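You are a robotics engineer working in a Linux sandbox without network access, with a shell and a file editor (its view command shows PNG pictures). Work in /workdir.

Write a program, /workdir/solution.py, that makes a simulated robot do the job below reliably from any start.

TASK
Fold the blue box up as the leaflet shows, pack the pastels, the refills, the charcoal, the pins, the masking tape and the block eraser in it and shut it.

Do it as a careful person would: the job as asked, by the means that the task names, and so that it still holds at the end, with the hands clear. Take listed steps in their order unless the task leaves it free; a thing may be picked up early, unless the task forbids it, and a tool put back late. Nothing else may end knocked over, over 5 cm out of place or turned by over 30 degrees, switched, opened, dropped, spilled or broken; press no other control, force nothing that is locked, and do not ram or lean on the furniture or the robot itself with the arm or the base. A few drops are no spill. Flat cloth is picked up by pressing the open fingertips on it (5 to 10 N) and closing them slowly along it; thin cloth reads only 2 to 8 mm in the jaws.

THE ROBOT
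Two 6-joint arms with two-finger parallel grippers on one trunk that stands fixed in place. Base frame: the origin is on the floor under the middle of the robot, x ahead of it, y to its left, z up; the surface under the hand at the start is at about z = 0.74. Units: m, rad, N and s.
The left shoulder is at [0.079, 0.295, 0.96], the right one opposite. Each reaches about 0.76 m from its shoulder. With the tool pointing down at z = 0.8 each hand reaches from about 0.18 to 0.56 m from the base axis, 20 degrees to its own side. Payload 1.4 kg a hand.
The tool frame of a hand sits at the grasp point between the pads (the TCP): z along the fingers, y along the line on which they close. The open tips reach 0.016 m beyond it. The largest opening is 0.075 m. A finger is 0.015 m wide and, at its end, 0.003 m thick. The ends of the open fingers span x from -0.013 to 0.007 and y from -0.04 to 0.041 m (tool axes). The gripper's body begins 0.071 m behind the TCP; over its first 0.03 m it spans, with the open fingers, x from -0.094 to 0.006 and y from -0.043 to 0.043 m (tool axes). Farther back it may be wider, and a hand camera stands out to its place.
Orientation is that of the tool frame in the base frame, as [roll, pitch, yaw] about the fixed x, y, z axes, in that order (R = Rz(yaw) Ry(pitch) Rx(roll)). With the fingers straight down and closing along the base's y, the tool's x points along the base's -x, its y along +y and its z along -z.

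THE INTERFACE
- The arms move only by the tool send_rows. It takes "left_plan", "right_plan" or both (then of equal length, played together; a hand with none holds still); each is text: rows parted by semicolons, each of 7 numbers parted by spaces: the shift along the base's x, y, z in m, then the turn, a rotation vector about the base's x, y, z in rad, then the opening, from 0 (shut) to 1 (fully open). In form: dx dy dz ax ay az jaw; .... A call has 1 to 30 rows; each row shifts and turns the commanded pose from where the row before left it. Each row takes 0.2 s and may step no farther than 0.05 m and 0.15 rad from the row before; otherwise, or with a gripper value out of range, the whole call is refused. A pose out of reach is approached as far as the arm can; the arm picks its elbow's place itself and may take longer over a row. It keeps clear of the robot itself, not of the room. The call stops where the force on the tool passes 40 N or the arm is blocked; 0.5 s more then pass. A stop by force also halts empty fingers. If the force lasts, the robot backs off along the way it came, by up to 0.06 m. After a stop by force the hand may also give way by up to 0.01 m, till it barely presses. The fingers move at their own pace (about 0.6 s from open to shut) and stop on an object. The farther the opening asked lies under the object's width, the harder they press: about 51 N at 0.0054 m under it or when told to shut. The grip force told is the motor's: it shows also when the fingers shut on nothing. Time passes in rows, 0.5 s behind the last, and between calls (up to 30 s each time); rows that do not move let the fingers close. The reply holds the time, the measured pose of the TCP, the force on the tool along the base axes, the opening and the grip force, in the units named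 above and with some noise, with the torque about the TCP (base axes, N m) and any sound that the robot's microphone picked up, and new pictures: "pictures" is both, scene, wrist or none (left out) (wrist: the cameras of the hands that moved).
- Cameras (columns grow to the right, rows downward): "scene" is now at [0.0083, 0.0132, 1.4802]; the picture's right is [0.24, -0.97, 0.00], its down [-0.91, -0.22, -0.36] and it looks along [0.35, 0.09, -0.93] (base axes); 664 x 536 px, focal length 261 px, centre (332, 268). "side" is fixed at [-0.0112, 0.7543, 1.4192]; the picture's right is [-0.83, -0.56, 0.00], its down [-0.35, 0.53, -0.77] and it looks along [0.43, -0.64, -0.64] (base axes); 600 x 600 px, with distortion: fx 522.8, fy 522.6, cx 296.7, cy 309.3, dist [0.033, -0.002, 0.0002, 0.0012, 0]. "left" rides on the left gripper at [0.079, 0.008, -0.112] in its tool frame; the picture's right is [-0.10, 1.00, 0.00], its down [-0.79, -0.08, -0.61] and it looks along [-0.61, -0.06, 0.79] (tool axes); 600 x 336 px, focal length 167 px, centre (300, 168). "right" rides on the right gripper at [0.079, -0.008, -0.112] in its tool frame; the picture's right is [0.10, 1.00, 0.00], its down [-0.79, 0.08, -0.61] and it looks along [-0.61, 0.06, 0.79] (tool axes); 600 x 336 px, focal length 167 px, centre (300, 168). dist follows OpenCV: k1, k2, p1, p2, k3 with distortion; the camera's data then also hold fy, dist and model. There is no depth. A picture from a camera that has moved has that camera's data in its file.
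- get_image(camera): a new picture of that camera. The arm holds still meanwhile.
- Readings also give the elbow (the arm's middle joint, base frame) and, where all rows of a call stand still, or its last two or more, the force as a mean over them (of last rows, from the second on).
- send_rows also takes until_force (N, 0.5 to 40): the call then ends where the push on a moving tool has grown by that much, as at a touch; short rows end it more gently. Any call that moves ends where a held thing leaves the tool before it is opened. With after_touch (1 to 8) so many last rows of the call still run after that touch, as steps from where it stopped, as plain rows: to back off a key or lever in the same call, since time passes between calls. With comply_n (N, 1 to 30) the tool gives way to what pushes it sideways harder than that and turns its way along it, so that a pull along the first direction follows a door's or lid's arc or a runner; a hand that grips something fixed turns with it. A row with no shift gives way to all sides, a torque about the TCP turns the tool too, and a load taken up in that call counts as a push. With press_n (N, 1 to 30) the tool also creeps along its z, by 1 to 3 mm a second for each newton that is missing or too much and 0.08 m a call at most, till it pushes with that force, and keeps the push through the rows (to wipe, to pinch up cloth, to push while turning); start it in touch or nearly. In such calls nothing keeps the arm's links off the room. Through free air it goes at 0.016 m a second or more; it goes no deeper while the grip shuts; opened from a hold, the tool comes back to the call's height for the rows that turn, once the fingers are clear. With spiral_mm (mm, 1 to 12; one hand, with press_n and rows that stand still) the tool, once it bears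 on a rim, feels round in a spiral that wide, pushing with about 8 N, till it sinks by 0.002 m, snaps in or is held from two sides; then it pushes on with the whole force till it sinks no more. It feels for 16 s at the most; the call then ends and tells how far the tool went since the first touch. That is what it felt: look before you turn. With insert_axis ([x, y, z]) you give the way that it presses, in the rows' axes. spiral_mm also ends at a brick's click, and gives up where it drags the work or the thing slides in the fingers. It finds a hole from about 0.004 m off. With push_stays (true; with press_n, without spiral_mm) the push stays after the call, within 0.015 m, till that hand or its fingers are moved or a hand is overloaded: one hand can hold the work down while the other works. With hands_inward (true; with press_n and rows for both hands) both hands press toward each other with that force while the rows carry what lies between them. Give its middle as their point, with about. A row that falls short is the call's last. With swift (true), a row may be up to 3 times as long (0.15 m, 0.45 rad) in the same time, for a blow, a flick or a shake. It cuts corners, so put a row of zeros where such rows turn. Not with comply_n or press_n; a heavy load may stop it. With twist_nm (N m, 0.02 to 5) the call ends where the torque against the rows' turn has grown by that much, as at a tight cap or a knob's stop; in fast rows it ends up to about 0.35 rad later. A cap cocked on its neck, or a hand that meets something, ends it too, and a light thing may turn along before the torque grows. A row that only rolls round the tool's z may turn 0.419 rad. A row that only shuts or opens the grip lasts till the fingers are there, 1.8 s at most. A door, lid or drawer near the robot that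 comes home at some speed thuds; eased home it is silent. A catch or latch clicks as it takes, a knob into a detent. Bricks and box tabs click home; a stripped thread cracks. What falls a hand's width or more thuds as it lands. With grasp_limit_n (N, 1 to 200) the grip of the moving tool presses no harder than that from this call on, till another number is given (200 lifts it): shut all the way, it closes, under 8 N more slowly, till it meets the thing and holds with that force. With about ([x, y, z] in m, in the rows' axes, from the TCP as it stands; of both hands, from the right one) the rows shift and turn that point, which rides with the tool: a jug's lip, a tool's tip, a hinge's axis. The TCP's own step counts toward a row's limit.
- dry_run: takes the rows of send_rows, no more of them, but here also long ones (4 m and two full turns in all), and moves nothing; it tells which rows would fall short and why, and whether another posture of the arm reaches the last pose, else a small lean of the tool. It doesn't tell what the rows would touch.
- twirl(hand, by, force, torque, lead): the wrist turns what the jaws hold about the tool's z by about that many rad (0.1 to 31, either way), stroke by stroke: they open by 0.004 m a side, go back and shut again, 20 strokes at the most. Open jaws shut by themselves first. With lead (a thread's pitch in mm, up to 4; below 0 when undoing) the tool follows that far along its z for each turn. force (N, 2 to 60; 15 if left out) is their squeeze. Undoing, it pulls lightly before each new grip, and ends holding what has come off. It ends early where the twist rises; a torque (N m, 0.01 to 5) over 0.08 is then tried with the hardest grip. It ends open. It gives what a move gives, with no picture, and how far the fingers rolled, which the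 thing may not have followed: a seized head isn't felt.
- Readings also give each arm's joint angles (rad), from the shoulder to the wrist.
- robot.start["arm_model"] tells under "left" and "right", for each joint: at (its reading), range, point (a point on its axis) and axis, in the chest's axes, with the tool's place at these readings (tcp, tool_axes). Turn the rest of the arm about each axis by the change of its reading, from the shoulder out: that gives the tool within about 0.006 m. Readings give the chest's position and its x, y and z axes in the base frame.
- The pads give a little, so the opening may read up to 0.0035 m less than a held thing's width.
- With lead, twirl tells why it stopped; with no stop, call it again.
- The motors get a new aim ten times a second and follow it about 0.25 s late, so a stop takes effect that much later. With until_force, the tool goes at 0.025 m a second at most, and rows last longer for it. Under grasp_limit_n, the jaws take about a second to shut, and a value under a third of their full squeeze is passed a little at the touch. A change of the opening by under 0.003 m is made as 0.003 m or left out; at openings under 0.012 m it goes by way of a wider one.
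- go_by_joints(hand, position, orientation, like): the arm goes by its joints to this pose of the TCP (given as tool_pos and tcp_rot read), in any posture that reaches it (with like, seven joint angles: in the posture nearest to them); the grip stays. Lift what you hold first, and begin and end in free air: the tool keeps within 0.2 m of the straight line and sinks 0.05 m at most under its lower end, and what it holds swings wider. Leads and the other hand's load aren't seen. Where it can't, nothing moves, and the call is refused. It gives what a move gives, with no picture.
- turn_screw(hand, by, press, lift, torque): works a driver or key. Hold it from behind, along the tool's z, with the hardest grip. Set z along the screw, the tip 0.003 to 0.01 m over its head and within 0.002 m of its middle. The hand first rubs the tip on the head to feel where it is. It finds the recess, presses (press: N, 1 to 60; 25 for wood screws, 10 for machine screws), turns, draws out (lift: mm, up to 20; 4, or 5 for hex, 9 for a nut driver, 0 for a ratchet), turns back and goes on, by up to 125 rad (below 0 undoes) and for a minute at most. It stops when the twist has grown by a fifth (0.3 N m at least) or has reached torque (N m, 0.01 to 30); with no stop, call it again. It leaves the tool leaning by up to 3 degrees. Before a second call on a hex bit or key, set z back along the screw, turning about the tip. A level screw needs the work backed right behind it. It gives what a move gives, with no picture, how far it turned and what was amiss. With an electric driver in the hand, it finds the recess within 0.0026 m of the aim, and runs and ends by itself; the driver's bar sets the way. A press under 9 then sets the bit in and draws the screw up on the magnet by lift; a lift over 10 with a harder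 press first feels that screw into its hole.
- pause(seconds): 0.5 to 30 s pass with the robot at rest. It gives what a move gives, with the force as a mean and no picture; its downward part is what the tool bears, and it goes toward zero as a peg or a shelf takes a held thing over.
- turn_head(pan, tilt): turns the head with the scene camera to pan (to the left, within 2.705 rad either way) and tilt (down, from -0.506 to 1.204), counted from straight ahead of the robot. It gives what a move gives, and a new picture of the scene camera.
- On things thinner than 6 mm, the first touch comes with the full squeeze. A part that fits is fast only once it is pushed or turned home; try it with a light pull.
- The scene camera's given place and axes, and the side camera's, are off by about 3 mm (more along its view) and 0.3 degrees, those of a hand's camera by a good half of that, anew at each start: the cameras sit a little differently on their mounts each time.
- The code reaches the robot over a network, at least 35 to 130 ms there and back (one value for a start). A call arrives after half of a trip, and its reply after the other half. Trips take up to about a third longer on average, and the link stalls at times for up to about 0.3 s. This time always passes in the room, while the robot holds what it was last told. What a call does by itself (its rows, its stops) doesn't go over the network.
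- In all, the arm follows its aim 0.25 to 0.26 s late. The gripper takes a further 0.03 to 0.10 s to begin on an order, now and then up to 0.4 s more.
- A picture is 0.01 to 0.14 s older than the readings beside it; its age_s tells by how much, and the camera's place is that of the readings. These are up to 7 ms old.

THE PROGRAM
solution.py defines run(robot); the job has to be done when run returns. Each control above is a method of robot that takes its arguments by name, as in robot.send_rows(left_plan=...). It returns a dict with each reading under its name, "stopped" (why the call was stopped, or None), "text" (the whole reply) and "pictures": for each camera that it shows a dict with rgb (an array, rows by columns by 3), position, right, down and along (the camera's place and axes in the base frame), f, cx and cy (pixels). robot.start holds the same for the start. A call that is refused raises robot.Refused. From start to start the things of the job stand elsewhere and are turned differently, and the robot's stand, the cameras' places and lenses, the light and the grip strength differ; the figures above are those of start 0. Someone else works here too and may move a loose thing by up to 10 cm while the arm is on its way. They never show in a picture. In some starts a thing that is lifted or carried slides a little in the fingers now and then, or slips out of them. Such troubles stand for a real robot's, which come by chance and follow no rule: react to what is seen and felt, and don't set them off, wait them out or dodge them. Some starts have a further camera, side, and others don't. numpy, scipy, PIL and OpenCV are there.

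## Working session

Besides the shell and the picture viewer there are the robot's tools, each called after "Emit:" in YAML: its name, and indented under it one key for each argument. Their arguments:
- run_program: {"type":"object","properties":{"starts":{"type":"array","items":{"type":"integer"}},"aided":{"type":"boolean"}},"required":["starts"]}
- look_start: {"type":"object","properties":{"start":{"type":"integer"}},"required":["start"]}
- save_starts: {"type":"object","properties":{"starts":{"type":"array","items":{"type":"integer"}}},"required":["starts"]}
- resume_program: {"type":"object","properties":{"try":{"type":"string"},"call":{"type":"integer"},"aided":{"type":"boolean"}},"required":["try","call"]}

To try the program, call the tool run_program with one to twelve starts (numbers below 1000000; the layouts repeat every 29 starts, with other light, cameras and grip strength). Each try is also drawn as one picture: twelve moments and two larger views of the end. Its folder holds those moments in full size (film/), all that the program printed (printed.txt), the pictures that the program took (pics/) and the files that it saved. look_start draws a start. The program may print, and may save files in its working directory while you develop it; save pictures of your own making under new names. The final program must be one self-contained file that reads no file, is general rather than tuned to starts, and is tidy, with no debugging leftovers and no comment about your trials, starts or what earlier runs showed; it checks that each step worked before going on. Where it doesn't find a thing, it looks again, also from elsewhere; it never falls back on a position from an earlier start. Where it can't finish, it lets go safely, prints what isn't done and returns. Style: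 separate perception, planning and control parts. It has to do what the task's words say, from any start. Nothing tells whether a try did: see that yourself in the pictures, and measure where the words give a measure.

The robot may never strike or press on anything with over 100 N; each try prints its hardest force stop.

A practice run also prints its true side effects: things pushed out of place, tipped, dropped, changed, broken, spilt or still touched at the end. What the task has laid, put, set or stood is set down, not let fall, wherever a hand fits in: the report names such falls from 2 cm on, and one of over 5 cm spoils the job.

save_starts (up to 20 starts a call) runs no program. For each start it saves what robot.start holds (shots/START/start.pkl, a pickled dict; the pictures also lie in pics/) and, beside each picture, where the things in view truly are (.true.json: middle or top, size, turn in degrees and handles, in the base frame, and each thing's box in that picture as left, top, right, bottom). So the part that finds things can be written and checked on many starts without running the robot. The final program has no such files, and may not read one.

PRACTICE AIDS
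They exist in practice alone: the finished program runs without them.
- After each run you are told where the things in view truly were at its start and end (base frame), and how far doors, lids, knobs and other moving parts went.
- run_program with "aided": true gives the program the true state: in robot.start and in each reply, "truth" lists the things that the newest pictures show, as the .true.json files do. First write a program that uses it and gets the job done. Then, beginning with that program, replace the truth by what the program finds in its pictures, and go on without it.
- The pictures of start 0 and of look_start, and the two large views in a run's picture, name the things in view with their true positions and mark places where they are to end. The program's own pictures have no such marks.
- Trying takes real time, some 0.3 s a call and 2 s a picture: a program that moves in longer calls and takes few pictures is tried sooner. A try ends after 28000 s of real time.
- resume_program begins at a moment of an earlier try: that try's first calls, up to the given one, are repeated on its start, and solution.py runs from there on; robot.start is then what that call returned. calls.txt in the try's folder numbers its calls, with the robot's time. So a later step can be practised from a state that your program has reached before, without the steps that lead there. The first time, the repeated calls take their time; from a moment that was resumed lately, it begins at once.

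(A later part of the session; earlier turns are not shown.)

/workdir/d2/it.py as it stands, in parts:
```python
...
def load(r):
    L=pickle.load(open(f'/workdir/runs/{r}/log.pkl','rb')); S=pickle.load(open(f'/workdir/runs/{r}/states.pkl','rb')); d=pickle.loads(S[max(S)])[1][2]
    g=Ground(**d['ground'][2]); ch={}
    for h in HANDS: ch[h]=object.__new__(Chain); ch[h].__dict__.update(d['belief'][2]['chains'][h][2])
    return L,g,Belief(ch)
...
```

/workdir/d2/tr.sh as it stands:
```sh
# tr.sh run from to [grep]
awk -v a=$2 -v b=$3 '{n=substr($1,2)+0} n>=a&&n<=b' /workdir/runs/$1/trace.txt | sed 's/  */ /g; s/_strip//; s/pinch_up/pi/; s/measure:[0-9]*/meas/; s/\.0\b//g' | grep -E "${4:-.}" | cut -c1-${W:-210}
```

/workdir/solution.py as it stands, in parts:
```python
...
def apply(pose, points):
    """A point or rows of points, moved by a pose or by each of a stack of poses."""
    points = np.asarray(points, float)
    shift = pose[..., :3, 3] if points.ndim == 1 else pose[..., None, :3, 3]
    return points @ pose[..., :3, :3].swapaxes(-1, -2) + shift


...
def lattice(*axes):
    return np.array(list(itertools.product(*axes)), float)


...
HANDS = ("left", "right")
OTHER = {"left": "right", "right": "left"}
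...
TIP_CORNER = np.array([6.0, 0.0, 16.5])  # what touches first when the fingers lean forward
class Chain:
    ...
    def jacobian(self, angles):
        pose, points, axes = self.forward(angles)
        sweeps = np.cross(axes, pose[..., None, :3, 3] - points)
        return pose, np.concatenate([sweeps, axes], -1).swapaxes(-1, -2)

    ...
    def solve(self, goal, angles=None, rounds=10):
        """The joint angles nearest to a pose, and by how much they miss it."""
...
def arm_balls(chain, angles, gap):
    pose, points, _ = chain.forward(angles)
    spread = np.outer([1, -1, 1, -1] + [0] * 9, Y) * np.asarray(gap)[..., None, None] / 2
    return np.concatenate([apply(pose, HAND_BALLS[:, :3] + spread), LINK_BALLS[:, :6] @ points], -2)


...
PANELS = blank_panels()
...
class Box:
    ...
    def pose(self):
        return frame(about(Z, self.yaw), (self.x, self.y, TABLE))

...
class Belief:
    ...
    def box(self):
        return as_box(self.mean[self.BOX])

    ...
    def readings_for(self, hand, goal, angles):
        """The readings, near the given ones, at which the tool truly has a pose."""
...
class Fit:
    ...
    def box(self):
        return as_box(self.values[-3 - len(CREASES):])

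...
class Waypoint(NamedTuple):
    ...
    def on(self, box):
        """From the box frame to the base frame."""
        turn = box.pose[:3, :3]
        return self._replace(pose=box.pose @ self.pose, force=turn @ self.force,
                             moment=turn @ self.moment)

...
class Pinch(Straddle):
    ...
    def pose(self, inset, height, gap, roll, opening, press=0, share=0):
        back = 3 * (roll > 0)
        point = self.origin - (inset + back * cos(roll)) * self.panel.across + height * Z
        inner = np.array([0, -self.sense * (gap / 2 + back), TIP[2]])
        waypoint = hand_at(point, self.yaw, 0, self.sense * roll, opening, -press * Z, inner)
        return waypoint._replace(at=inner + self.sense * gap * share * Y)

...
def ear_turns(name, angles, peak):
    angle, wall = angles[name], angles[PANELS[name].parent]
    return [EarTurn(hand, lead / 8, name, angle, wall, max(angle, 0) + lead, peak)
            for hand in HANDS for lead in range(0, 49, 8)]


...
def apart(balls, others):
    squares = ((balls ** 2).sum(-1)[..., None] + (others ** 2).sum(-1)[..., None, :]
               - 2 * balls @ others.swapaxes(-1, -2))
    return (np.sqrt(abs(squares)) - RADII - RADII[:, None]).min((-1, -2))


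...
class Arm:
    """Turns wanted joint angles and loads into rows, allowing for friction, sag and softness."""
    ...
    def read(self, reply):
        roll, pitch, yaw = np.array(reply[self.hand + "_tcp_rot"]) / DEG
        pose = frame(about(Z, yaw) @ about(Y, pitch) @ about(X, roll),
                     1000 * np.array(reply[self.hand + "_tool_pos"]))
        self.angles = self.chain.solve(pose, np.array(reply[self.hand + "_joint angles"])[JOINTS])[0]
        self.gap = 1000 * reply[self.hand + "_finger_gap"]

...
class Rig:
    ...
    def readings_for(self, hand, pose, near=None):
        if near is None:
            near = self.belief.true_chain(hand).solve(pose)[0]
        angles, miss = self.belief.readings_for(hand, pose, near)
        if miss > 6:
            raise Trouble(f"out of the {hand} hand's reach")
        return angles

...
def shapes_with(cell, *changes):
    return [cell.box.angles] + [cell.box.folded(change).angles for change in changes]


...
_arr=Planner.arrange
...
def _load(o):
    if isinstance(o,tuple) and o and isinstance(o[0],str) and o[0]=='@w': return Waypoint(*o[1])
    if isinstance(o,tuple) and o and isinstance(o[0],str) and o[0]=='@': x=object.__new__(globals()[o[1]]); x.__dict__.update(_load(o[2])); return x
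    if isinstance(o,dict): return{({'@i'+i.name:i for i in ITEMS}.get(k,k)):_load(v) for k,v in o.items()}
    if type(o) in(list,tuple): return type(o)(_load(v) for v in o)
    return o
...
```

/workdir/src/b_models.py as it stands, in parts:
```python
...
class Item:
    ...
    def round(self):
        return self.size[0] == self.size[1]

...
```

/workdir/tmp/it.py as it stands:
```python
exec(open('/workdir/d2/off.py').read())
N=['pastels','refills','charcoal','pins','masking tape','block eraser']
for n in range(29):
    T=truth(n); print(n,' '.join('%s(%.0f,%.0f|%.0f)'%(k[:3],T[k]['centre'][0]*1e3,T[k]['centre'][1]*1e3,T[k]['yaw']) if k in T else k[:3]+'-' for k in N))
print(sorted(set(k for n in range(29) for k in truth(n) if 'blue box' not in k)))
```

```bash
cd /workdir; cat > tmp/ms.py <<'E'
import re,glob,sys
rows=[]
for f in sorted(sum([glob.glob('runs/%s_*/trace.txt'%r) for r in sys.argv[1:]],[])):
    for l in open(f):
        m=re.match(r'#(\d+)\s+see measure:\d+ (\S+) (\d+)/(\d+) box \S+ \(err (\S+?),(\S+?),([-\d.]+)[^)]*\)(.*)',l)
        if not m: continue
        rest=m.group(8); ang=re.findall(r' (\w+)=(-?\d+)/(-?\d+)',rest); sup=[float(x) for x in re.findall(r's(\d\.\d\d)',rest)]
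        if not ang: continue
        e=max(abs(int(a)-int(b)) for _,a,b in ang)
        rows.append((f.split('/')[1],m.group(1),m.group(2),int(m.group(3))/int(m.group(4)),min(sup),e,ang,m.group(7)))
print(len(rows))
import numpy as np
for lo,hi in((0,.6),(.6,.7),(.7,.75),(.75,.8),(.8,.85),(.85,.9),(.9,1.01)):
    e=[r[5] for r in rows if lo<=r[3]<hi]; print(lo,hi,len(e),np.percentile(e,[50,90,100]) if e else '')
for r in rows:
    if r[5]>4: print(r[0],r[1],r[2],'%.2f %.2f'%(r[3],r[4]),r[5],' '.join('%s=%s/%s'%a for a in r[6]),r[7])
E
python3 tmp/ms.py 089 093; sed -n '/^def observe_box/,/^def locate_box/p' src/c_perception.py
```

```text
469
0 0.6 20 [46. 56. 98.]
0.6 0.7 6 [ 4.  43.5 63. ]
0.7 0.75 8 [ 2.5 43.  50. ]
0.75 0.8 10 [ 1.   9.2 56. ]
0.8 0.85 40 [ 1.  10.4 48. ]
0.85 0.9 66 [ 1.5 12.5 85. ]
0.9 1.01 319 [  1.   8. 105.]
089_start69 224 r 0.91 0.84 17 fro=40/41 top=66/51 inn=15/32 0.2
089_start69 249 r 0.93 0.87 27 fro=55/52 top=25/51 inn=90/63 0.5
089_start69 277 r 0.71 0.72 40 fro=47/40 top=77/42 inn=12/52 0.2
089_start69 303 r 0.81 0.75 48 fro=48/42 top=8/56 inn=58/16 -0.2
089_start69 339 r 0.90 0.38 91 fro=90/90 top=84/79 inn=9/100 0.2
089_start70 173 r 0.94 1.00 6 inn=18/12 0.2
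089_start70 337 l 0.87 0.00 9 fro=87/90 top=71/80 inn=104/99 0.7
089_start70 340 l+r 0.93 0.00 5 fro=90/90 top=81/80 inn=104/99 0.7
089_start70 515 l 0.67 0.46 63 fla=135/72 0.3
089_start70 676 l 0.82 0.61 16 bac=6/16 lid=16/-0 -0.1
089_start70 737 r 0.93 1.00 6 lid=86/92 0.1
089_start71 149 r 0.91 0.84 6 inn=20/14 -0.5
089_start71 310 r 0.95 0.00 24 fro=100/90 top=57/81 inn=80/98 -0.2
089_start71 313 r+l 0.98 0.12 58 fro=90/90 top=113/81 inn=40/98 0.4
089_start71 325 r 0.93 0.36 5 nw=17/12 0.1
089_start71 328 r+l 0.88 0.25 13 nw=25/12 0.0
089_start74 143 r 0.82 0.95 10 inn=24/14 0.6
089_start74 270 r 0.94 0.92 47 fro=45/39 top=13/60 inn=71/28 0.5
089_start74 292 r 0.93 0.00 13 fro=95/90 top=79/80 inn=86/99 0.3
089_start74 643 r 0.88 0.97 8 lid=86/94 0.1
089_start75 128 r 0.89 1.00 6 inn=15/9 -0.5
089_start75 141 r 0.88 1.00 6 inn=28/22 -0.3
089_start75 251 r 0.90 0.00 85 fro=58/38 top=81/59 inn=110/25 -0.3
089_start75 254 r+l 0.93 0.96 20 fro=36/38 top=79/59 inn=7/25 -0.2
089_start75 279 r 0.92 0.00 30 fro=91/90 top=59/81 inn=68/98 0.0
089_start75 282 r+l 0.96 0.00 24 fro=89/90 top=103/81 inn=74/98 -0.2
089_start75 559 r 0.92 1.00 5 lid=88/93 0.4
089_start76 157 l 0.44 0.85 25 far=77/52 7.2
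089_start76 208 r 0.91 0.78 8 inn=20/12 -2.9
089_start76 361 l 0.96 0.12 53 fro=95/90 top=60/81 inn=45/98 0.5
089_start76 364 l+r 0.88 0.00 36 fro=93/90 top=104/81 inn=62/98 0.3
089_start77 164 r 0.74 0.47 32 far=118/86 0.6
089_start77 181 r 0.88 0.80 12 inn=19/7 -0.3
089_start77 324 r 0.86 0.85 12 fro=42/42 top=42/51 inn=40/28 0.3
089_start77 348 r 0.83 0.00 9 fro=81/90 top=69/78 inn=98/101 0.2
089_start77 351 r+l 0.93 0.12 6 fro=90/90 top=84/78 inn=106/101 0.3
089_start77 624 l 0.88 0.81 12 bac=7/15 lid=12/-0 -0.4
089_start77 682 r 0.53 0.31 51 bac=35/46 lid=72/21 -0.5
089_start77 685 r+l 0.17 0.00 16 bac=95/79 lid=20/28 0.5
089_start77 690 r 0.40 0.56 37 bac=75/38 lid=36/18 -2.5
089_start77 693 r+l 0.24 0.32 47 bac=95/48 lid=8/21 -0.5
089_start77 702 l 0.19 0.29 52 bac=100/48 lid=28/21 -1.3
089_start77 707 r 0.20 0.24 46 bac=90/44 lid=20/20 4.7
089_start77 710 r+l 0.10 0.11 44 bac=90/46 lid=24/22 4.7
089_start77 719 r 0.43 0.67 40 bac=60/43 lid=60/20 -2.3
089_start77 722 r+l 0.25 0.36 51 bac=95/44 lid=8/20 -2.3
089_start77 727 l 0.16 0.23 56 bac=100/44 lid=44/20 3.7
089_start77 736 l 0.20 0.30 56 bac=100/44 lid=32/20 -8.3
089_start77 741 l 0.18 0.27 56 bac=100/44 lid=28/20 -5.3
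089_start77 751 r 0.23 0.27 46 bac=90/44 lid=24/20 -5.3
089_start77 754 r+l 0.06 0.06 46 bac=95/49 lid=20/23 -5.3
089_start77 759 r 0.55 0.76 44 bac=90/46 lid=24/21 -2.3
089_start77 762 r+l 0.24 0.24 44 bac=90/46 lid=24/21 -2.3
089_start78 138 r 0.80 0.86 8 inn=19/11 -1.1
089_start78 287 r 0.57 0.00 98 fro=90/90 top=21/79 inn=2/100 -0.0
089_start78 290 r+l 0.93 0.12 50 fro=90/90 top=70/79 inn=50/100 0.2
089_start78 313 r 0.92 0.33 10 nw=29/19 -0.3
089_start78 316 r+l 0.92 0.36 9 nw=28/19 -0.3
089_start78 397 l 0.77 0.48 56 fla=127/71 0.1
093_start100 44 l 0.71 0.63 50 nea=120/70 2.0
093_start101 141 r 0.50 0.28 19 far=-5/14 1.6
093_start101 221 r 0.91 0.82 9 inn=21/12 -1.0
093_start101 345 r 0.95 1.00 9 fro=1/-0 top=6/2 inn=14/23 -0.2
093_start101 358 r 0.96 0.95 11 inn=17/28 -0.3
093_start101 385 r 0.83 0.87 8 fro=44/44 top=56/48 inn=20/28 1.0
093_start101 410 r 0.96 0.98 40 fro=57/52 top=10/50 inn=103/64 0.4
093_start101 460 r 0.90 0.00 13 fro=90/90 top=68/80 inn=86/99 0.6
093_start101 757 l 0.84 0.76 23 bac=1/15 lid=23/-0 0.3
093_start101 820 r 0.67 0.71 6 lid=80/86 -4.6
093_start102 159 r 0.84 0.74 6 inn=9/3 -1.7
093_start102 170 r 0.89 0.75 7 inn=11/4 -2.1
093_start102 181 r 0.90 0.80 7 inn=21/14 -1.8
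093_start102 320 r 0.98 0.00 13 fro=90/90 top=70/80 inn=86/99 -0.2
093_start102 323 r+l 0.95 0.00 22 fro=90/90 top=58/80 inn=110/99 0.0
093_start102 650 l 0.88 0.81 13 bac=4/13 lid=13/-0 0.1
093_start102 743 r 0.80 1.00 6 lid=100/94 -0.3
093_start102 753 r 0.99 0.98 5 bac=93/88 lid=91/95 0.1
093_start103 164 r 0.94 0.95 11 inn=23/12 -1.9
093_start103 289 r 0.89 0.88 18 fro=43/45 top=37/51 inn=44/26 0.4
093_start103 311 r 0.92 0.50 67 fro=84/90 top=68/80 inn=32/99 -0.3
093_start103 314 r+l 0.90 0.12 18 fro=90/90 top=95/80 inn=81/99 0.3
093_start103 595 l 0.85 0.75 14 bac=4/13 lid=14/-0 -0.4
093_start103 713 r 0.87 0.97 7 lid=86/93 0.3
093_start104 120 l 0.88 1.00 5 far=83/78 -0.6
093_start104 295 r 0.93 0.00 28 fro=99/90 top=81/70 inn=80/108 -0.4
093_start104 298 r+l 0.91 0.64 105 fro=95/90 top=87/70 inn=3/108 0.9
093_start105 101 l 0.49 0.67 21 far=-5/16 1.2
093_start105 161 r 0.91 1.00 9 inn=17/8 0.5
093_start105 173 r 0.96 1.00 7 inn=23/16 1.3
093_start105 307 l 0.95 0.95 7 fro=49/48 top=57/52 inn=14/21 -0.1
093_start105 331 l 0.94 0.89 29 fro=58/52 top=23/52 inn=88/64 -0.1
093_start105 402 r 0.99 0.00 6 fro=91/90 top=69/75 inn=104/104 0.5
093_start105 405 r+l 0.97 0.12 66 fro=91/90 top=81/75 inn=38/104 0.5
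093_start105 707 l 0.83 0.71 8 bac=9/13 lid=8/-0 -0.3
093_start105 789 r 0.90 1.00 6 lid=88/94 0.1
093_start106 144 r 0.67 0.53 24 far=106/82 0.2
093_start106 181 r 0.88 0.89 7 inn=14/7 -0.1
093_start106 203 r 0.93 0.97 7 inn=27/20 -0.3
093_start106 330 r 0.91 0.12 50 fro=81/90 top=68/80 inn=49/99 -0.8
093_start106 333 r+l 0.93 0.12 54 fro=90/90 top=100/80 inn=45/99 -0.3
093_start106 705 l 0.93 0.97 7 bac=36/41 lid=7/0 -0.1
093_start106 733 r 0.95 1.00 8 lid=86/94 0.1
093_start107 177 r 0.88 0.78 9 inn=21/12 -1.3
093_start107 303 l 0.87 0.79 51 fro=44/37 top=7/58 inn=73/28 0.1
093_start107 327 l 0.97 0.00 22 fro=88/90 top=58/80 inn=92/99 0.1
093_start107 330 l+r 0.97 0.00 7 fro=90/90 top=80/80 inn=92/99 -0.2
093_start107 597 l 0.84 0.68 9 bac=8/13 lid=9/-0 0.4
def observe_box(belief, views, ranges=None, reaches=(14, 7, 3)):
    """Fit the box to the views; creases with a range are searched for.  A good fit is kept."""
    ranges = ranges or {}
    _, mean, cover = belief.prior(views)
    fit = fit_box(views, mean, cover, mean, reaches, without=ranges)
    if ranges:
        angles = likeliest_angles(views, fit, ranges)
        belief.expect_angles(angles, 8)
        _, mean, cover = belief.prior(views)
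        for name, angle in angles.items():
            fit.values[CREASES.index(name) - len(CREASES)] = angle
    fit = fit_box(views, mean, cover, fit.values, (6, 3, 2) if ranges else (2,))
    if fit.support() > 0.55:
        belief.absorb(views, fit)
    return fit


def locate_box(view, shapes, yaws):
```

```bash
cd /workdir; W=330 bash d2/tr.sh 093_start100 143 215 | grep -v touch
```

```text
#143 see meas r 140/147 box 341,-87,-2 (err -7,0.1,-0.1) inn=22/25 !ffe=0/-6 s1.00
#143 => @132 pi ('inner',) box 341,-87,-2 (err -7,0.1,-0.1) inn=22/25 !ffe=0/-6
#143 STEP 3 turn in the near front ear
#143 EarTurn near front ear room 14 hand=right cost=3 first=24 peak=146 hold 0,150 
#146 see prepare:2495 l 190/212 box 341,-89,-2 (err -7.4,-1.6,-0.1) !fbe=0/-7 
#151 see turn_ear:2554 r 91/100 box 341,-88,-2 (err -7.3,-1,-0.1) !fbe=0/-7 
#162 see meas r 128/143 box 341,-87,-2 (err -6.1,-0,-0.3) nfe=83/84 !ffe=0/-6 s1.00
#162 => @143 turn_ear ('near front ear', 146) box 341,-87,-2 (err -6.1,-0,-0.3) nfe=83/84 !ffe=0/-6
#162 STEP 4 turn in the far front ear
#162 EarTurn far front ear room 20 hand=right cost=0 first=0 peak=146 hold 0,150 
#165 see prepare:2495 l 143/166 box 340,-88,-2 (err -6.6,-1.3,-0.5) !fbe=0/-7 
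#170 see turn_ear:2554 r 166/188 box 342,-89,-2 (err -5.5,-2.3,-0.2) !ffe=-0/-6 !fbe=0/-7 
#182 see meas r 138/144 box 340,-88,-3 (err -7,-1.2,-0.7) ffe=84/84 !fbe=0/-7 s0.90
#182 => @162 turn_ear ('far front ear', 146) box 340,-88,-3 (err -7,-1.2,-0.7) ffe=84/84 !fbe=0/-7
#182 STEP 5 turn in the near back ear
#182 EarTurn near back ear room 16 hand=right cost=0 first=0 peak=157 hold 0,220 
#185 see prepare:2495 l 167/183 box 338,-88,-3 (err -9,-1.2,-0.9) !fbe=0/-7 
#190 see turn_ear:2554 r 128/146 box 342,-88,-3 (err -4.8,-1.3,-0.5) 
#193 SHORT turn_ear:2557 [('right hand out of reach, approached as far as the arm can', 'row 3 (row 3: the arm would meet the other arm; short by 0.004 m and 0.105 rad)')] 30 rows; apart 16 [[0.393, 0.599, 2.008, 0.606, 1.059, -1.818], [1.046, 0.768, 1.548, 0.842, 1.536, -0.391]]
#193 TROUBLE Trouble right hand out of reach, approached as far as the arm can
#194 SHORT let_go:2294 [('right hand out of reach, approached as far as the arm can', "row 1 (row 1: the arm can't take that pose from this posture; short by 0 m and 0.07 rad)")] 7 rows; apart 16 [[0.393, 0.599, 2.008, 0.606, 1.059, -1.818], [1.048, 0.767, 1.548, 0.842, 1.533, -0.395]]
#200 see meas l 150/157 box 341,-87,-2 (err -4.6,-2.6,0.2) nbe=0/1 !fbe=-0/-7 s1.00
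#200 => @182 turn_ear ('near back ear', 157) box 341,-87,-2 (err -4.6,-2.6,0.2) nbe=0/1 !fbe=-0/-7
#200 EarTurn near back ear room 18 hand=right cost=0 first=0 peak=157 hold 50,220 
#202 see prepare:2495 l 145/161 box 338,-86,-2 (err -8,-1.8,-0.4) !fbe=-0/-7 
#208 see turn_ear:2554 r 74/74 box 342,-86,-2 (err -4.4,-1.8,0.2) !fbe=-0/-7 
#212 SHORT turn_ear:2557 [('right hand out of reach, approached as far as the arm can', 'row 8 (row 8: the arm would meet the other arm; short by 0.004 m and 0.105 rad)')] 30 rows; apart 17 [[0.476, 0.817, 1.584, 0.676, 1.604, 0.055], [0.946, 0.786, 1.515, 0.855, 1.535, 0.079]]
#212 TROUBLE Trouble right hand out of reach, approached as far as the arm can
#213 SHORT let_go:2294 [('right hand out of reach, approached as far as the arm can', 'row 4 (row 4: the arm would meet the other arm; short by 0.018 m and 0.017 rad)')] 7 rows; apart 14 [[0.476, 0.815, 1.587, 0.673, 1.604, 0.055], [0.957, 0.784, 1.505, 0.858, 1.538, 0.107]]
#214 SHORT let_go:2294 [('right hand out of reach, approached as far as the arm can', 'row 4 (row 4: the arm would meet the other arm; short by 0.019 m and 0.017 rad)')] 7 rows; apart 11 [[0.476, 0.815, 1.587, 0.673, 1.604, 0.055], [0.966, 0.772, 1.497, 0.864, 1.542, 0.117]]
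#215 SHORT let_go:2294 [('right hand out of reach, approached as far as the arm can', 'row 4 (row 4: the arm would meet the other arm; short by 0.017 m and 0.017 rad)')] 7 rows; apart 9 [[0.476, 0.817, 1.584, 0.676, 1.604, 0.055], [0.976, 0.761, 1.489, 0.879, 1.542, 0.128]]
```

```bash
cd /workdir; grep -h -E "SHORT|STOP" runs/089_*/trace.txt runs/093_*/trace.txt | cut -c1-200 | awk '{print}' | head -50; grep -h "lag" runs/093_*/trace.txt | grep -E "near [0-9]|far [0-9]" | awk '{printf "%s %s %s; ", $3,$4,$5}'
```

```text
#212 STOP crack_strip:2535 stopped in row 18 (right hand): the held thing left the tool; the commanded pose is now the measured
#235 STOP tuck_strip:2562 stopped in row 16 (right hand): the held thing left the tool; the commanded pose is now the measured
#292 STOP crack_strip:2537 stopped in row 3 (right hand): the held thing left the tool; the commanded pose is now the measured 
#303 STOP crack_strip:2535 stopped in row 18 (right hand): the held thing left the tool; the commanded pose is now the measured
#304 STOP crack_strip:2537 stopped in row 5 (right hand): the held thing left the tool; the commanded pose is now the measured 
#274 STOP crack_strip:2535 stopped in row 18 (right hand): the held thing left the tool; the commanded pose is now the measured
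#255 STOP crack_strip:2535 stopped in row 18 (right hand): the held thing left the tool; the commanded pose is now the measured
#239 STOP crack_strip:2537 stopped in row 2 (right hand): the held thing left the tool; the commanded pose is now the measured 
#66 SHORT measure:2319 [('right hand out of reach, approached as far as the arm can', 'row 18 (row 18: joint 4 at its end (1 is at the shoulder); short by 0.019 m and 0.035 rad)')] 20 rows; apart 514 
#327 STOP crack_strip:2537 stopped in row 3 (right hand): the held thing left the tool; the commanded pose is now the measured 
#312 STOP crack_strip:2537 stopped in row 2 (right hand): the held thing left the tool; the commanded pose is now the measured 
#335 STOP tuck_strip:2562 stopped in row 17 (right hand): the held thing left the tool; the commanded pose is now the measured
#252 STOP crack_strip:2537 stopped in row 2 (right hand): the held thing left the tool; the commanded pose is now the measured 
#193 SHORT turn_ear:2557 [('right hand out of reach, approached as far as the arm can', 'row 3 (row 3: the arm would meet the other arm; short by 0.004 m and 0.105 rad)')] 30 rows; apart 16 [[0.393, 0
#194 SHORT let_go:2294 [('right hand out of reach, approached as far as the arm can', "row 1 (row 1: the arm can't take that pose from this posture; short by 0.0 m and 0.07 rad)")] 7 rows; apart 16 [[
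#212 SHORT turn_ear:2557 [('right hand out of reach, approached as far as the arm can', 'row 8 (row 8: the arm would meet the other arm; short by 0.004 m and 0.105 rad)')] 30 rows; apart 17 [[0.476, 0
#213 SHORT let_go:2294 [('right hand out of reach, approached as far as the arm can', 'row 4 (row 4: the arm would meet the other arm; short by 0.018 m and 0.017 rad)')] 7 rows; apart 14 [[0.476, 0.81
#214 SHORT let_go:2294 [('right hand out of reach, approached as far as the arm can', 'row 4 (row 4: the arm would meet the other arm; short by 0.019 m and 0.017 rad)')] 7 rows; apart 11 [[0.476, 0.81
#215 SHORT let_go:2294 [('right hand out of reach, approached as far as the arm can', 'row 4 (row 4: the arm would meet the other arm; short by 0.017 m and 0.017 rad)')] 7 rows; apart 9 [[0.476, 0.817
#216 SHORT let_go:2294 [('left hand out of reach, approached as far as the arm can', 'row 2 (row 2: the arm would meet the other arm; short by 0.021 m and 0.105 rad)')] 7 rows; apart 7 [[0.479, 0.814,
#217 SHORT let_go:2294 [('left hand out of reach, approached as far as the arm can', 'row 2 (row 2: the arm would meet the other arm; short by 0.02 m and 0.105 rad)')] 7 rows; apart 6 [[0.484, 0.817, 
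#218 SHORT let_go:2294 [('left hand out of reach, approached as far as the arm can', 'row 2 (row 2: the arm would meet the other arm; short by 0.02 m and 0.105 rad)')] 7 rows; apart 6 [[0.486, 0.817, 
#219 SHORT measure:2357 [('right hand out of reach, approached as far as the arm can', 'row 1 (row 1: the arm would meet the other arm; short by 0.04 m and 0.035 rad)')] 19 rows; apart 5 [[0.486, 0.81
#220 SHORT let_go:2294 [('left hand out of reach, approached as far as the arm can', 'row 2 (row 2: the arm would meet the other arm; short by 0.019 m and 0.105 rad)')] 7 rows; apart 5 [[0.484, 0.813,
#221 SHORT let_go:2294 [('left hand out of reach, approached as far as the arm can', 'row 2 (row 2: the arm would meet the other arm; short by 0.02 m and 0.105 rad)')] 7 rows; apart 5 [[0.483, 0.813, 
#222 SHORT let_go:2294 [('left hand out of reach, approached as far as the arm can', 'row 2 (row 2: the arm would meet the other arm; short by 0.02 m and 0.105 rad)')] 7 rows; apart 5 [[0.483, 0.813, 
#223 SHORT let_go:2294 [('right hand out of reach, approached as far as the arm can', 'row 4 (row 4: the arm would meet the other arm; short by 0.018 m and 0.017 rad)')] 7 rows; apart 4 [[0.483, 0.813
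#224 SHORT let_go:2294 [('right hand out of reach, approached as far as the arm can', 'row 4 (row 4: the arm would meet the other arm; short by 0.007 m and 0.0 rad)')] 7 rows; apart 1 [[0.483, 0.813, 
#225 SHORT let_go:2294 [('right hand out of reach, approached as far as the arm can', 'row 4 (row 4: the arm would meet the other arm; short by 0.017 m and 0.017 rad)')] 7 rows; apart -1 [[0.483, 0.81
#226 SHORT prepare:2495 [('right hand out of reach, approached as far as the arm can', 'row 1 (row 1: the arm would meet the other arm; short by 0.037 m and 0.035 rad)')] 20 rows; apart -1 [[0.483, 0.
#227 SHORT let_go:2294 [('left hand out of reach, approached as far as the arm can', 'row 2 (row 2: the arm would meet the other arm; short by 0.02 m and 0.105 rad)')] 7 rows; apart -1 [[0.483, 0.813,
#228 SHORT let_go:2294 [('left hand out of reach, approached as far as the arm can', 'row 2 (row 2: the arm would meet the other arm; short by 0.02 m and 0.105 rad)')] 7 rows; apart -1 [[0.483, 0.813,
#229 SHORT let_go:2294 [('left hand out of reach, approached as far as the arm can', 'row 2 (row 2: the arm would meet the other arm; short by 0.02 m and 0.105 rad)')] 7 rows; apart -1 [[0.483, 0.813,
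#230 SHORT let_go:2294 [('right hand out of reach, approached as far as the arm can', 'row 4 (row 4: the arm would meet the other arm; short by 0.02 m and 0.017 rad)')] 7 rows; apart -2 [[0.483, 0.813
#231 SHORT let_go:2294 [('right hand out of reach, approached as far as the arm can', 'row 4 (row 4: the arm would meet the other arm; short by 0.02 m and 0.017 rad)')] 7 rows; apart -2 [[0.483, 0.813
#232 SHORT let_go:2294 [('right hand out of reach, approached as far as the arm can', 'row 4 (row 4: the arm would meet the other arm; short by 0.023 m and 0.017 rad)')] 7 rows; apart -3 [[0.483, 0.81
#233 SHORT measure:2357 [('right hand out of reach, approached as far as the arm can', 'row 1 (row 1: the arm would meet the other arm; short by 0.038 m and 0.035 rad)')] 20 rows; apart -3 [[0.483, 0.
#234 SHORT let_go:2294 [('left hand out of reach, approached as far as the arm can', 'row 2 (row 2: the arm would meet the other arm; short by 0.017 m and 0.087 rad)')] 7 rows; apart -5 [[0.487, 0.807
#235 SHORT let_go:2294 [('left hand out of reach, approached as far as the arm can', 'row 2 (row 2: the arm would meet the other arm; short by 0.02 m and 0.105 rad)')] 7 rows; apart -5 [[0.487, 0.807,
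#236 SHORT let_go:2294 [('left hand out of reach, approached as far as the arm can', 'row 2 (row 2: the arm would meet the other arm; short by 0.019 m and 0.105 rad)')] 7 rows; apart -5 [[0.487, 0.807
#237 SHORT let_go:2294 [('right hand out of reach, approached as far as the arm can', 'row 2 (row 2: the arm would meet the other arm; short by 0.005 m and 0.0 rad)')] 7 rows; apart -4 [[0.487, 0.807,
#238 SHORT let_go:2294 [('right hand out of reach, approached as far as the arm can', 'row 2 (row 2: the arm would meet the other arm; short by 0.006 m and 0.0 rad)')] 7 rows; apart -4 [[0.487, 0.807,
#239 SHORT let_go:2294 [('right hand out of reach, approached as far as the arm can', 'row 2 (row 2: the arm would meet the other arm; short by 0.006 m and 0.0 rad)')] 7 rows; apart -4 [[0.487, 0.807,
#240 SHORT prepare:2495 [('right hand out of reach, approached as far as the arm can', 'row 1 (row 1: the arm would meet the other arm; short by 0.038 m and 0.035 rad)')] 20 rows; apart -4 [[0.487, 0.
#241 SHORT let_go:2294 [('left hand out of reach, approached as far as the arm can', 'row 2 (row 2: the arm would meet the other arm; short by 0.018 m and 0.105 rad)')] 7 rows; apart -4 [[0.489, 0.809
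#242 SHORT let_go:2294 [('left hand out of reach, approached as far as the arm can', 'row 2 (row 2: the arm would meet the other arm; short by 0.021 m and 0.105 rad)')] 7 rows; apart -5 [[0.492, 0.807
#243 SHORT let_go:2294 [('left hand out of reach, approached as far as the arm can', 'row 2 (row 2: the arm would meet the other arm; short by 0.02 m and 0.105 rad)')] 7 rows; apart -5 [[0.492, 0.807,
#244 SHORT let_go:2294 [('right hand out of reach, approached as far as the arm can', 'row 2 (row 2: the arm would meet the other arm; short by 0.005 m and 0.0 rad)')] 7 rows; apart -5 [[0.492, 0.807,
#245 SHORT let_go:2294 [('right hand out of reach, approached as far as the arm can', 'row 2 (row 2: the arm would meet the other arm; short by 0.006 m and 0.0 rad)')] 7 rows; apart -5 [[0.492, 0.807,
#246 SHORT let_go:2294 [('right hand out of reach, approached as far as the arm can', 'row 2 (row 2: the arm would meet the other arm; short by 0.006 m and 0.0 rad)')] 7 rows; apart -5 [[0.492, 0.807,
near 149: 1.1; far 149: 2.4; far 156: 5.9; far 156: 5.4; far 156: 5.1; near 117: 4.4; near 149: 1.5; near 156: 2.6; far 149: -1.6; far 156: 1.1; near 149: -1.5; near 156: 2.4; far 149: -0.5; far 156: 3.6; near 149: -2.5; near 156: 2.0; far 149: 7.6; far 149: 7.0; far 149: 1.4; far 156: 2.1; near 149: -3.4; near 156: -0.2; far 149: -2.8; far 156: 2.6; near 95: 5.9; near 149: 0.7; far 149: -2.6; far 156: 1.7; near 149: 2.9; near 156: 4.1; near 156: 3.7; far 149: -2.5; far 156: 0.1; near 149: -3.8; near 156: 0.5; far 149: -1.9; far 156: 2.7; 
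```

```bash
cd /workdir; cat d2/off.py; sed -n '/^def arm_balls/,/^def /p;/^RADII/,+3p;/^HAND_BODY/,+6p;/^PALM/,+2p' src/b_models.py; grep -n "RADII\|BALLS" src/b_models.py; sed -n 190,197p runs/093_start100/calls.txt | cut -c1-300
```

```text
import glob,json,pickle,sys,time,os
for _f in sorted(glob.glob('/workdir/src/[a-z]_*.py')): exec(compile(open(_f).read(),_f,'exec'))
np.set_printoptions(precision=2,suppress=True,linewidth=200)
def start(n): return pickle.load(open(f'/workdir/shots/{n}/start.pkl','rb'))
def truth(n):
    o={}
    for f in glob.glob(f'/workdir/shots/{n}/pics/*.true.json'):
        j=json.load(open(f)); j=j if isinstance(j,list) else next(v for v in j.values() if isinstance(v,list))
        for t in j: o[t['name']]=t
    return o
def start_view(n,cam='scene'):
    st=start(n); ch={h:Chain(st,h) for h in HANDS}; b=Belief(ch)
    post={h:(np.array(st[h+'_joint angles'])[JOINTS],75) for h in HANDS}
    return View(cam,st['pictures'][cam],b,post),b
def sheet(ims,cols,path='/workdir/tmp/a.png'):
    ims=list(ims)
    while len(ims)%cols: ims.append(0*ims[0])
    cv2.imwrite(path,np.vstack([np.hstack(ims[i:i+cols]) for i in range(0,len(ims),cols)]))
RADII = np.r_[HAND_BALLS[:, 3], LINK_BALLS[:, 6]]
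PALM = lattice(np.linspace(-94, 6, 6), np.linspace(-43, 43, 5), [-71, -101])
PALM = lattice(np.linspace(-94, 6, 6), np.linspace(-43, 43, 5), [-71, -101])
HAND_BODY = np.r_[PALM, lattice([30, 60, 80, 98], [-22, 0, 22], [-100, -135]),
HAND_BODY = np.r_[PALM, lattice([30, 60, 80, 98], [-22, 0, 22], [-100, -135]),
HAND_BODY = np.r_[PALM, lattice([30, 60, 80, 98], [-22, 0, 22], [-100, -135]),
                  lattice([-79, -44, -9], [-35, 0, 35], [-130, -165])]
                  lattice([-79, -44, -9], [-35, 0, 35], [-130, -165])]
                  lattice([-79, -44, -9], [-35, 0, 35], [-130, -165])]


def finger_points(gap, side, heights=(8, 20, 32, 44, 58, 72)):
    """Points on one finger (tool frame), at these distances from its tip."""
    return np.array([[x, side * (gap / 2 + y), TIP[2] - height] for height in heights
def arm_balls(chain, angles, gap):
    pose, points, _ = chain.forward(angles)
    spread = np.outer([1, -1, 1, -1] + [0] * 9, Y) * np.asarray(gap)[..., None, None] / 2
    return np.concatenate([apply(pose, HAND_BALLS[:, :3] + spread), LINK_BALLS[:, :6] @ points], -2)


CARD = 2.8


@dataclass(frozen=True)
class Panel:
    """A piece of the blank, in the box frame with the blank flat."""
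    parent: str
    hinge: tuple        # a point on its crease
    outward: float      # heading from the crease to the opposite edge
    outline: list

    @property
    def across(self):
        return np.r_[direction(self.outward), 0]

    @property
    def axis(self):
        return np.cross(self.across, Z)

    @property
    def depth(self):
        """From the hinge point straight across to the opposite edge."""
        corners = np.array(self.outline) - self.hinge
        along, across = corners @ self.axis[:2], corners @ self.across[:2]
        return np.interp(0, *np.transpose(sorted(zip(along[across > 1], across[across > 1]))))

    @property
    def width(self):
        return np.ptp(np.array(self.outline) @ self.axis[:2])


def blank_panels():
82:HAND_BALLS = np.array([
86:LINK_BALLS = np.array([
90:RADII = np.r_[HAND_BALLS[:, 3], LINK_BALLS[:, 6]]
109:    return np.concatenate([apply(pose, HAND_BALLS[:, :3] + spread), LINK_BALLS[:, :6] @ points], -2)
190 446.5 s get_image
191 447.9 s send_rows
192 449.6 s send_rows
193 450.9 s send_rows
194 452.7 s send_rows
195 455.0 s send_rows
196 459.7 s send_rows
197 461.9 s send_rows
```

```bash
cd /workdir; sed -n 1,104p src/b_models.py; cat d2/guard.py | head -40; cat d2/it.py | head -20
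```

```text
# ======================================================================================
# Models: the arms, the box and the things to pack
# ======================================================================================

HANDS = ("left", "right")
OTHER = {"left": "right", "right": "left"}
SIDE = {"left": 1, "right": -1}
JOINTS = [0, 1, 3, 4, 5, 6]             # the six that move, of the seven that are read
TABLE = 740.0
OPEN = 75.0
DOWN = np.diag([-1.0, 1.0, -1.0])       # fingers down, hand camera toward the robot
TIP = np.array([-1.5, 0.0, 16.5])       # between the fingertips, in the tool frame
TIP_CORNER = np.array([6.0, 0.0, 16.5])  # what touches first when the fingers lean forward


class Chain:
    """Kinematics of one arm, as its motors read; for one posture or for a stack of them."""
    base = np.eye(4)

    def __init__(self, start, hand):
        model = start["arm_model"][hand]
        chest = frame(np.array(start["chest axes"]).T, 1000 * np.array(start["chest position"]))
        self.zero = np.array(model["at"])[JOINTS]
        self.low, self.high = np.array(model["range"])[JOINTS].T
        self.points = apply(chest, 1000 * np.array(model["point"])[JOINTS])
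        axes = np.array(model["axis"])[JOINTS] @ chest[:3, :3].T
        self.axes = axes / length(axes)[:, None]
        self.screws = np.zeros((6, 4, 4))
        self.screws[:, :3, :3] = np.cross(np.eye(3), self.axes[:, None])
        self.screws[:, :3, 3] = np.cross(self.points, self.axes)
        turn = rotation(rotation_vector(chest[:3, :3] @ np.array(model["tool_axes"]).T @ DOWN))
        self.tool = frame(turn @ DOWN, apply(chest, 1000 * np.array(model["tcp"])))

    def forward(self, angles):
        """The tool's pose, and a point on and the direction of each joint's axis."""
        turns = (angles - self.zero)[..., None, None]
        links = (np.eye(4) + np.sin(turns) * self.screws
                 + (1 - np.cos(turns)) * (self.screws @ self.screws))
        links[..., 0, :, :] = self.base @ links[..., 0, :, :]
        for joint in range(1, 6):
            links[..., joint, :, :] = links[..., joint - 1, :, :] @ links[..., joint, :, :]
        points, axes = (np.einsum("...jab,jb->...ja", links[..., :3, :3], vectors)
                        for vectors in (self.points, self.axes))
        return links[..., 5, :, :] @ self.tool, points + links[..., :3, 3], axes

    def jacobian(self, angles):
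        pose, points, axes = self.forward(angles)
        sweeps = np.cross(axes, pose[..., None, :3, 3] - points)
        return pose, np.concatenate([sweeps, axes], -1).swapaxes(-1, -2)

    def bearing(self, points):
        return heading(points - self.points[0])

    def solve(self, goal, angles=None, rounds=10):
        """The joint angles nearest to a pose, and by how much they miss it."""
        if angles is None:
            bearing = self.bearing(apply(goal, [-44, 0, -167]))
            angles = np.tile([0, 0.7, 1.5, 0.6, 1.57, 0], bearing.shape + (1,))
            swivel = wrap(bearing - self.bearing(self.points[3])) * DEG
            angles[..., 0] = self.zero[0] + swivel * self.axes[0, 2]
        weights = np.array([1, 1, 1, 200, 200, 200])
        for _ in range(rounds):
            pose, jacobian = self.jacobian(angles)
            error = weights * difference(goal, pose)
            if length(error).max() < 0.02:
                break
            rows = jacobian.swapaxes(-1, -2) * weights
            step = np.linalg.solve(rows @ rows.swapaxes(-1, -2) + 20 * np.eye(6),
                                   rows @ error[..., None])[..., 0]
            step *= 0.5 / np.maximum(abs(step).max(-1, keepdims=True), 0.5)
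            angles = np.clip(angles + step, self.low, self.high)
        return angles, length(error)

    def slack(self, angles):
        """The way left to a joint's stop or to the stretched elbow."""
        return np.minimum(np.minimum(angles - self.low, self.high - angles).min(-1),
                          angles[..., 2] - 0.58)


# The arm as balls.  On the hand: x, y, z and radius in the tool frame, the first four
# riding on the fingers.  On the links: shares of the joints' points, and radius.
HAND_BALLS = np.array([
    [-7, -23, -5, 13], [1, 6, 2, 6], [-4, 7, -51, 8], [-5, 15, -26, 14], [-76, 50, -66, 4],
    [-76, -50, -66, 4], [-5, 40, -68, 10], [-6, -44, -60, 11], [-63, 4, -93, 26],
    [-40, -7, -135, 32], [80, 0, -119, 30], [29, -5, -121, 14], [-52, 5, -184, 36]], float)
LINK_BALLS = np.array([
    [0, 0, 1, 0, 0, 0, 53], [0, 0, 0, 1, 0, 0, 50], [0, 0, .33, .67, 0, 0, 39],
    [0, 0, .67, .33, 0, 0, 44], [0, 0, 0, 0, 1, 0, 47], [0, 0, 0, .5, .5, 0, 50],
    [0, .25, .75, 0, 0, 0, 55], [0, .5, .5, 0, 0, 0, 55], [0, .75, .25, 0, 0, 0, 55]])
RADII = np.r_[HAND_BALLS[:, 3], LINK_BALLS[:, 6]]
PALM = lattice(np.linspace(-94, 6, 6), np.linspace(-43, 43, 5), [-71, -101])
HAND_BODY = np.r_[PALM, lattice([30, 60, 80, 98], [-22, 0, 22], [-100, -135]),
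                  lattice([-79, -44, -9], [-35, 0, 35], [-130, -165])]


def finger_points(gap, side, heights=(8, 20, 32, 44, 58, 72)):
    """Points on one finger (tool frame), at these distances from its tip."""
    return np.array([[x, side * (gap / 2 + y), TIP[2] - height] for height in heights
                     for x in (-9 - 0.45 * height, -1.5, 6) for y in (0, 3 + 0.28 * height)])


def hand_points(gap):
    return np.r_[HAND_BODY, finger_points(gap, 1), finger_points(gap, -1)]

exec(open('/workdir/d2/off.py').read())
import ast
st=start(5); ch={h:Chain(st,h) for h in HANDS}; seen=set()
for f in sorted(glob.glob('/workdir/runs/%s*/trace.txt'%sys.argv[1])):
  for l in open(f):
    if 'SHORT' in l and '[[' in l and 'let_go' not in l:
        q=np.array(ast.literal_eval(l[l.index('[['):]))
        B=[arm_balls(ch[h],a,30) for h,a in zip(HANDS,q)]
        d=length(B[0][:,None]-B[1])-RADII[:,None]-RADII; o=np.dstack(np.unravel_index(np.argsort(d,axis=None)[:3],d.shape))[0]
        print(f.split('/')[-2],l.split()[0],l.split()[2],l[l.index('(row'):].split(')')[0][8:],[(int(i),int(j),round(d[i,j])) for i,j in o])
# it.py runs... : item finder on logged pictures
exec(open('/workdir/d2/off.py').read())
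def tspot(t): return frame(about(Z,t['yaw']),np.array(t['centre'])*1e3-t['size'][2]*500*Z)
def load(r):
    L=pickle.load(open(f'/workdir/runs/{r}/log.pkl','rb')); S=pickle.load(open(f'/workdir/runs/{r}/states.pkl','rb')); d=pickle.loads(S[max(S)])[1][2]
    g=Ground(**d['ground'][2]); ch={}
    for h in HANDS: ch[h]=object.__new__(Chain); ch[h].__dict__.update(d['belief'][2]['chains'][h][2])
    return L,g,Belief(ch)
def draw(v,it,spot,z=3,size=(50,40)):
    c=v.camera.pixels(spot[:3,3]+8*Z); im=cv2.getRectSubPix((np.clip(v.colour,0,1.2)*210).astype(np.uint8)[...,::-1].copy(),(2*size[0],2*size[1]),tuple(c)); im=cv2.resize(im,None,fx=z,fy=z,interpolation=cv2.INTER_CUBIC)
    G=lattice(np.arange(-40,41,2.),np.arange(-22,23,1.)); G=G[abs(it.outside(*G.T))<0.6]
    for p in (v.camera.pixels(apply(spot,np.c_[G,0*G[:,0]+it.size[2]]))-c+size)*z: im[int(p[1])%len(im),int(p[0])%im.shape[1]]=(0,255,0)
    return im
if __name__=='__main__':
  ims=[]; ST={}; SAID=set(); DONE=[]
  for r in sys.argv[2:]:
    L,g,b=load(r); first=True
    for x in L:
        if 'items' not in x: continue
        kind='scene' if x['name']=='scene' else x['tag'].split(':')[0]
```

```bash
cd /workdir; export OMP_NUM_THREADS=1 OPENBLAS_NUM_THREADS=1; python3 d2/guard.py 0 | cut -c1-200 | tail -30; cat > tmp/g1.py <<'E'
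exec(open('/workdir/solution.py').read())
np.set_printoptions(precision=2,suppress=True,linewidth=200)
S=_pk.load(open('/workdir/runs/093_start100/states.pkl','rb'))
for k in (182,200):
    cell=_load(_pk.loads(S[k])[1])
    for h in HANDS: cell.rig.arms[h].chain=cell.belief.chains[h]
    name='near back ear'; peak=157
    side, end = np.sign(PANELS[name].hinge)
    spots = lattice((0, -50 * side, 50 * side), (40, 100, 150, 200) if end < 0 else (-40, -100, 170, 220))
    spots=[s for s in spots]
    P=cell.planner
    plan=_arr(P,ear_turns(name, cell.box.angles, peak),shapes_with(cell, *({name: angle} for angle in (45, 90, 120, peak))), spots, 20)
    w=plan.way; print(k,plan.room,w.hand,w.first,apply(plan.hold.pose,TIP_CORNER))
    hold=plan.hold.on(cell.box); h=OTHER[w.hand]
    ch=cell.belief.chains
    qt=P.chains[h].solve(hold.pose)[0]; qr=cell.rig.readings_for(h,hold.pose); qc=qr+ch[h].jacobian(qr)[1].T@hold.wrench/Arm.STIFFNESS
    print(' true-read',(qr-qt),' cmd-read',qc-qr, 'sag',cell.rig.arms[h].sag)
    for t in np.arange(0,160,12):
        p=w.pose(t,0).on(cell.box).pose; a=P.chains[w.hand].solve(p)[0]; r=cell.rig.readings_for(w.hand,p)
        print('  %d true %.0f read %.0f cmd %.0f'%(t,apart(arm_balls(P.chains[h],qt,15),arm_balls(P.chains[w.hand],a,0)),apart(arm_balls(ch[h],qr,15),arm_balls(ch[w.hand],r,0)),apart(arm_balls(ch[h],qc+cell.rig.arms[h].sag,15),arm_balls(ch[w.hand],r+cell.rig.arms[w.hand].sag,0))))
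E
python3 tmp/g1.py
```

```text
066_start0 #346 turn_ear:2084  the arm would meet the other arm; short by 0.005 m and 0.087 rad [(17, 10, -5), (18, 10, 26), (12, 10, 39)]
066_start2 #228 turn_ear:2084  the arm would meet the other arm; short by 0.004 m and 0.07 rad [(17, 10, 9), (18, 10, 41), (12, 10, 55)]
067_start0 #367 turn_ear:2084  the arm would meet the other arm; short by 0.004 m and 0.07 rad [(17, 10, -3), (18, 10, 28), (12, 10, 41)]
079_start12 #563 turn_ear:2162  the arm would meet the other arm; short by 0.023 m and 0.035 rad [(4, 10, 10), (17, 14, 14), (8, 10, 20)]
084_start62 #261 turn_ear:2493 the arm would meet the other arm; short by 0.006 m and 0.105 rad [(14, 17, 19), (15, 18, 23), (14, 18, 24)]
089_start76 #66 measure:2319  joint 4 at its end (1 is at the shoulder [(21, 21, 514), (20, 20, 515), (19, 19, 517)]
093_start100 #193 turn_ear:2557 the arm would meet the other arm; short by 0.004 m and 0.105 rad [(8, 5, 16), (14, 17, 22), (18, 17, 23)]
093_start100 #212 turn_ear:2557 the arm would meet the other arm; short by 0.004 m and 0.105 rad [(15, 18, 17), (14, 17, 18), (14, 18, 21)]
093_start100 #219 measure:2357 the arm would meet the other arm; short by 0.04 m and 0.035 rad [(15, 18, 5), (15, 17, 14), (15, 14, 16)]
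093_start100 #226 prepare:2495 the arm would meet the other arm; short by 0.037 m and 0.035 rad [(15, 17, -1), (15, 18, 1), (16, 18, 11)]
093_start100 #233 measure:2357 the arm would meet the other arm; short by 0.038 m and 0.035 rad [(15, 17, -3), (16, 18, -1), (15, 18, 3)]
093_start100 #240 prepare:2495 the arm would meet the other arm; short by 0.038 m and 0.035 rad [(15, 17, -4), (16, 18, -1), (15, 18, 2)]
093_start100 #247 measure:2357 the arm would meet the other arm; short by 0.038 m and 0.035 rad [(15, 17, -5), (16, 18, -2), (15, 18, 1)]
093_start100 #254 prepare:2495 the arm would meet the other arm; short by 0.038 m and 0.035 rad [(15, 17, -6), (16, 18, -2), (15, 18, -1)]
093_start100 #261 measure:2357 the arm would meet the other arm; short by 0.037 m and 0.035 rad [(15, 17, -6), (16, 18, -2), (15, 18, -1)]
093_start102 #431 sweep_over:2532 the arm would meet the other arm; short by 0.004 m and 0.0 rad [(10, 17, 13), (11, 17, 19), (10, 18, 27)]
182 15.556347472867838 right 0.05920518170719183 [  0.  220.    2.8]
 true-read [-0.    0.   -0.    0.01 -0.   -0.  ]  cmd-read [ 0.    0.02  0.01 -0.    0.09  0.01] sag [ 0. -0.  0. -0. -0.  0.]
  0 true 34 read 23 cmd 20
  12 true 30 read 16 cmd 16
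  24 true 27 read 11 cmd 9
  36 true 23 read 7 cmd 6
  48 true 24 read 9 cmd 9
  60 true 30 read 16 cmd 19
  72 true 34 read 23 cmd 25
  84 true 38 read 24 cmd 33
  96 true 57 read 43 cmd 54
  108 true 81 read 68 cmd 79
  120 true 99 read 87 cmd 93
  132 true 108 read 94 cmd 101
  144 true 108 read 104 cmd 111
  156 true 100 read 97 cmd 103
200 18.153888055435342 right 0.3982860673128682 [ 50.  220.    2.8]
 true-read [-0.  0. -0.  0.  0. -0.]  cmd-read [ 0.    0.02  0.01 -0.04 -0.    0.  ] sag [ 0.03 -0.03  0.04 -0.09  0.01  0.03]
  0 true 34 read 29 cmd 14
  12 true 27 read 25 cmd 20
  24 true 26 read 22 cmd 12
  36 true 29 read 19 cmd 9
  48 true 33 read 17 cmd 3
  60 true 29 read 14 cmd -0
  72 true 32 read 16 cmd 3
  84 true 40 read 23 cmd 10
  96 true 50 read 34 cmd 22
  108 true 64 read 48 cmd 36
  120 true 80 read 64 cmd 52
  132 true 97 read 81 cmd 69
  144 true 113 read 97 cmd 85
  156 true 106 read 100 cmd 96
```

```bash
cd /workdir; cp solution.py tmp/solution_093.py; cat > solution.py <<'E'
import numpy as np
def show(tag,r):
    print(tag,'L',np.round(r['left_tool_pos'],4),np.round(r['left_tcp_rot'],3),'F',r['left_ft_force'],'R',np.round(r['right_tool_pos'],4),np.round(r['right_tcp_rot'],3),r['stopped'],[(k,v) for k,v in r.items() if 'reach' in k or 'command' in k], 't',r['time_s'])
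def rows(*rs): return '; '.join(' '.join(map(str,r)) for r in rs)
Z=[0,0,0,0,0,0,1]
def run(robot):
    show('start',robot.start)
    # left presses on the table
    r=robot.send_rows(left_plan=rows(*[[0,-0.02,-0.04,0,0,0,1]]*4,*[[0,0,-0.008,0,0,0,1]]*5,Z,Z)); show('press',r)
    r=robot.send_rows(left_plan=rows(*[[0,0,-0.002,0,0,0,1]]*3,Z,Z)); show('press',r)
    r=robot.send_rows(right_plan=rows(*[[0.01,0.02,-0.015,0,0,0,1]]*6,*[[0,0.04,0,0,0,0,1]]*14),left_plan=rows(*[Z]*20)); show('meet',r); print(r['text'][:1500])
    r=robot.send_rows(right_plan=rows(Z,Z,Z),left_plan=rows(Z,Z,Z)); show('zero',r)
    for k in range(4):
        r=robot.send_rows(right_plan=rows([0,-0.01,0,0,0,0,1],Z,Z)); show('back10',r)
    r=robot.send_rows(left_plan=rows([0,0,0.01,0,0,0,1],Z,Z)); show('left up10',r)
    r=robot.send_rows(left_plan=rows([0,0,0.01,0,0,0,1],Z,Z)); show('left up10',r)
    r=robot.send_rows(right_plan=rows(*[[0.04,-0.02,0.0,0,0,0,1]]*14)); show('far',r)
    for k in range(3):
        r=robot.send_rows(right_plan=rows([-0.01,0,0,0,0,0,1],Z,Z)); show('back10',r)
    r=robot.go_by_joints(hand='right',position=r['right_tool_pos'],orientation=r['right_tcp_rot']); show('gbj',r); print(r['text'][:600])
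E
python3 -c "import solution" && echo ok
```

```text
ok
```

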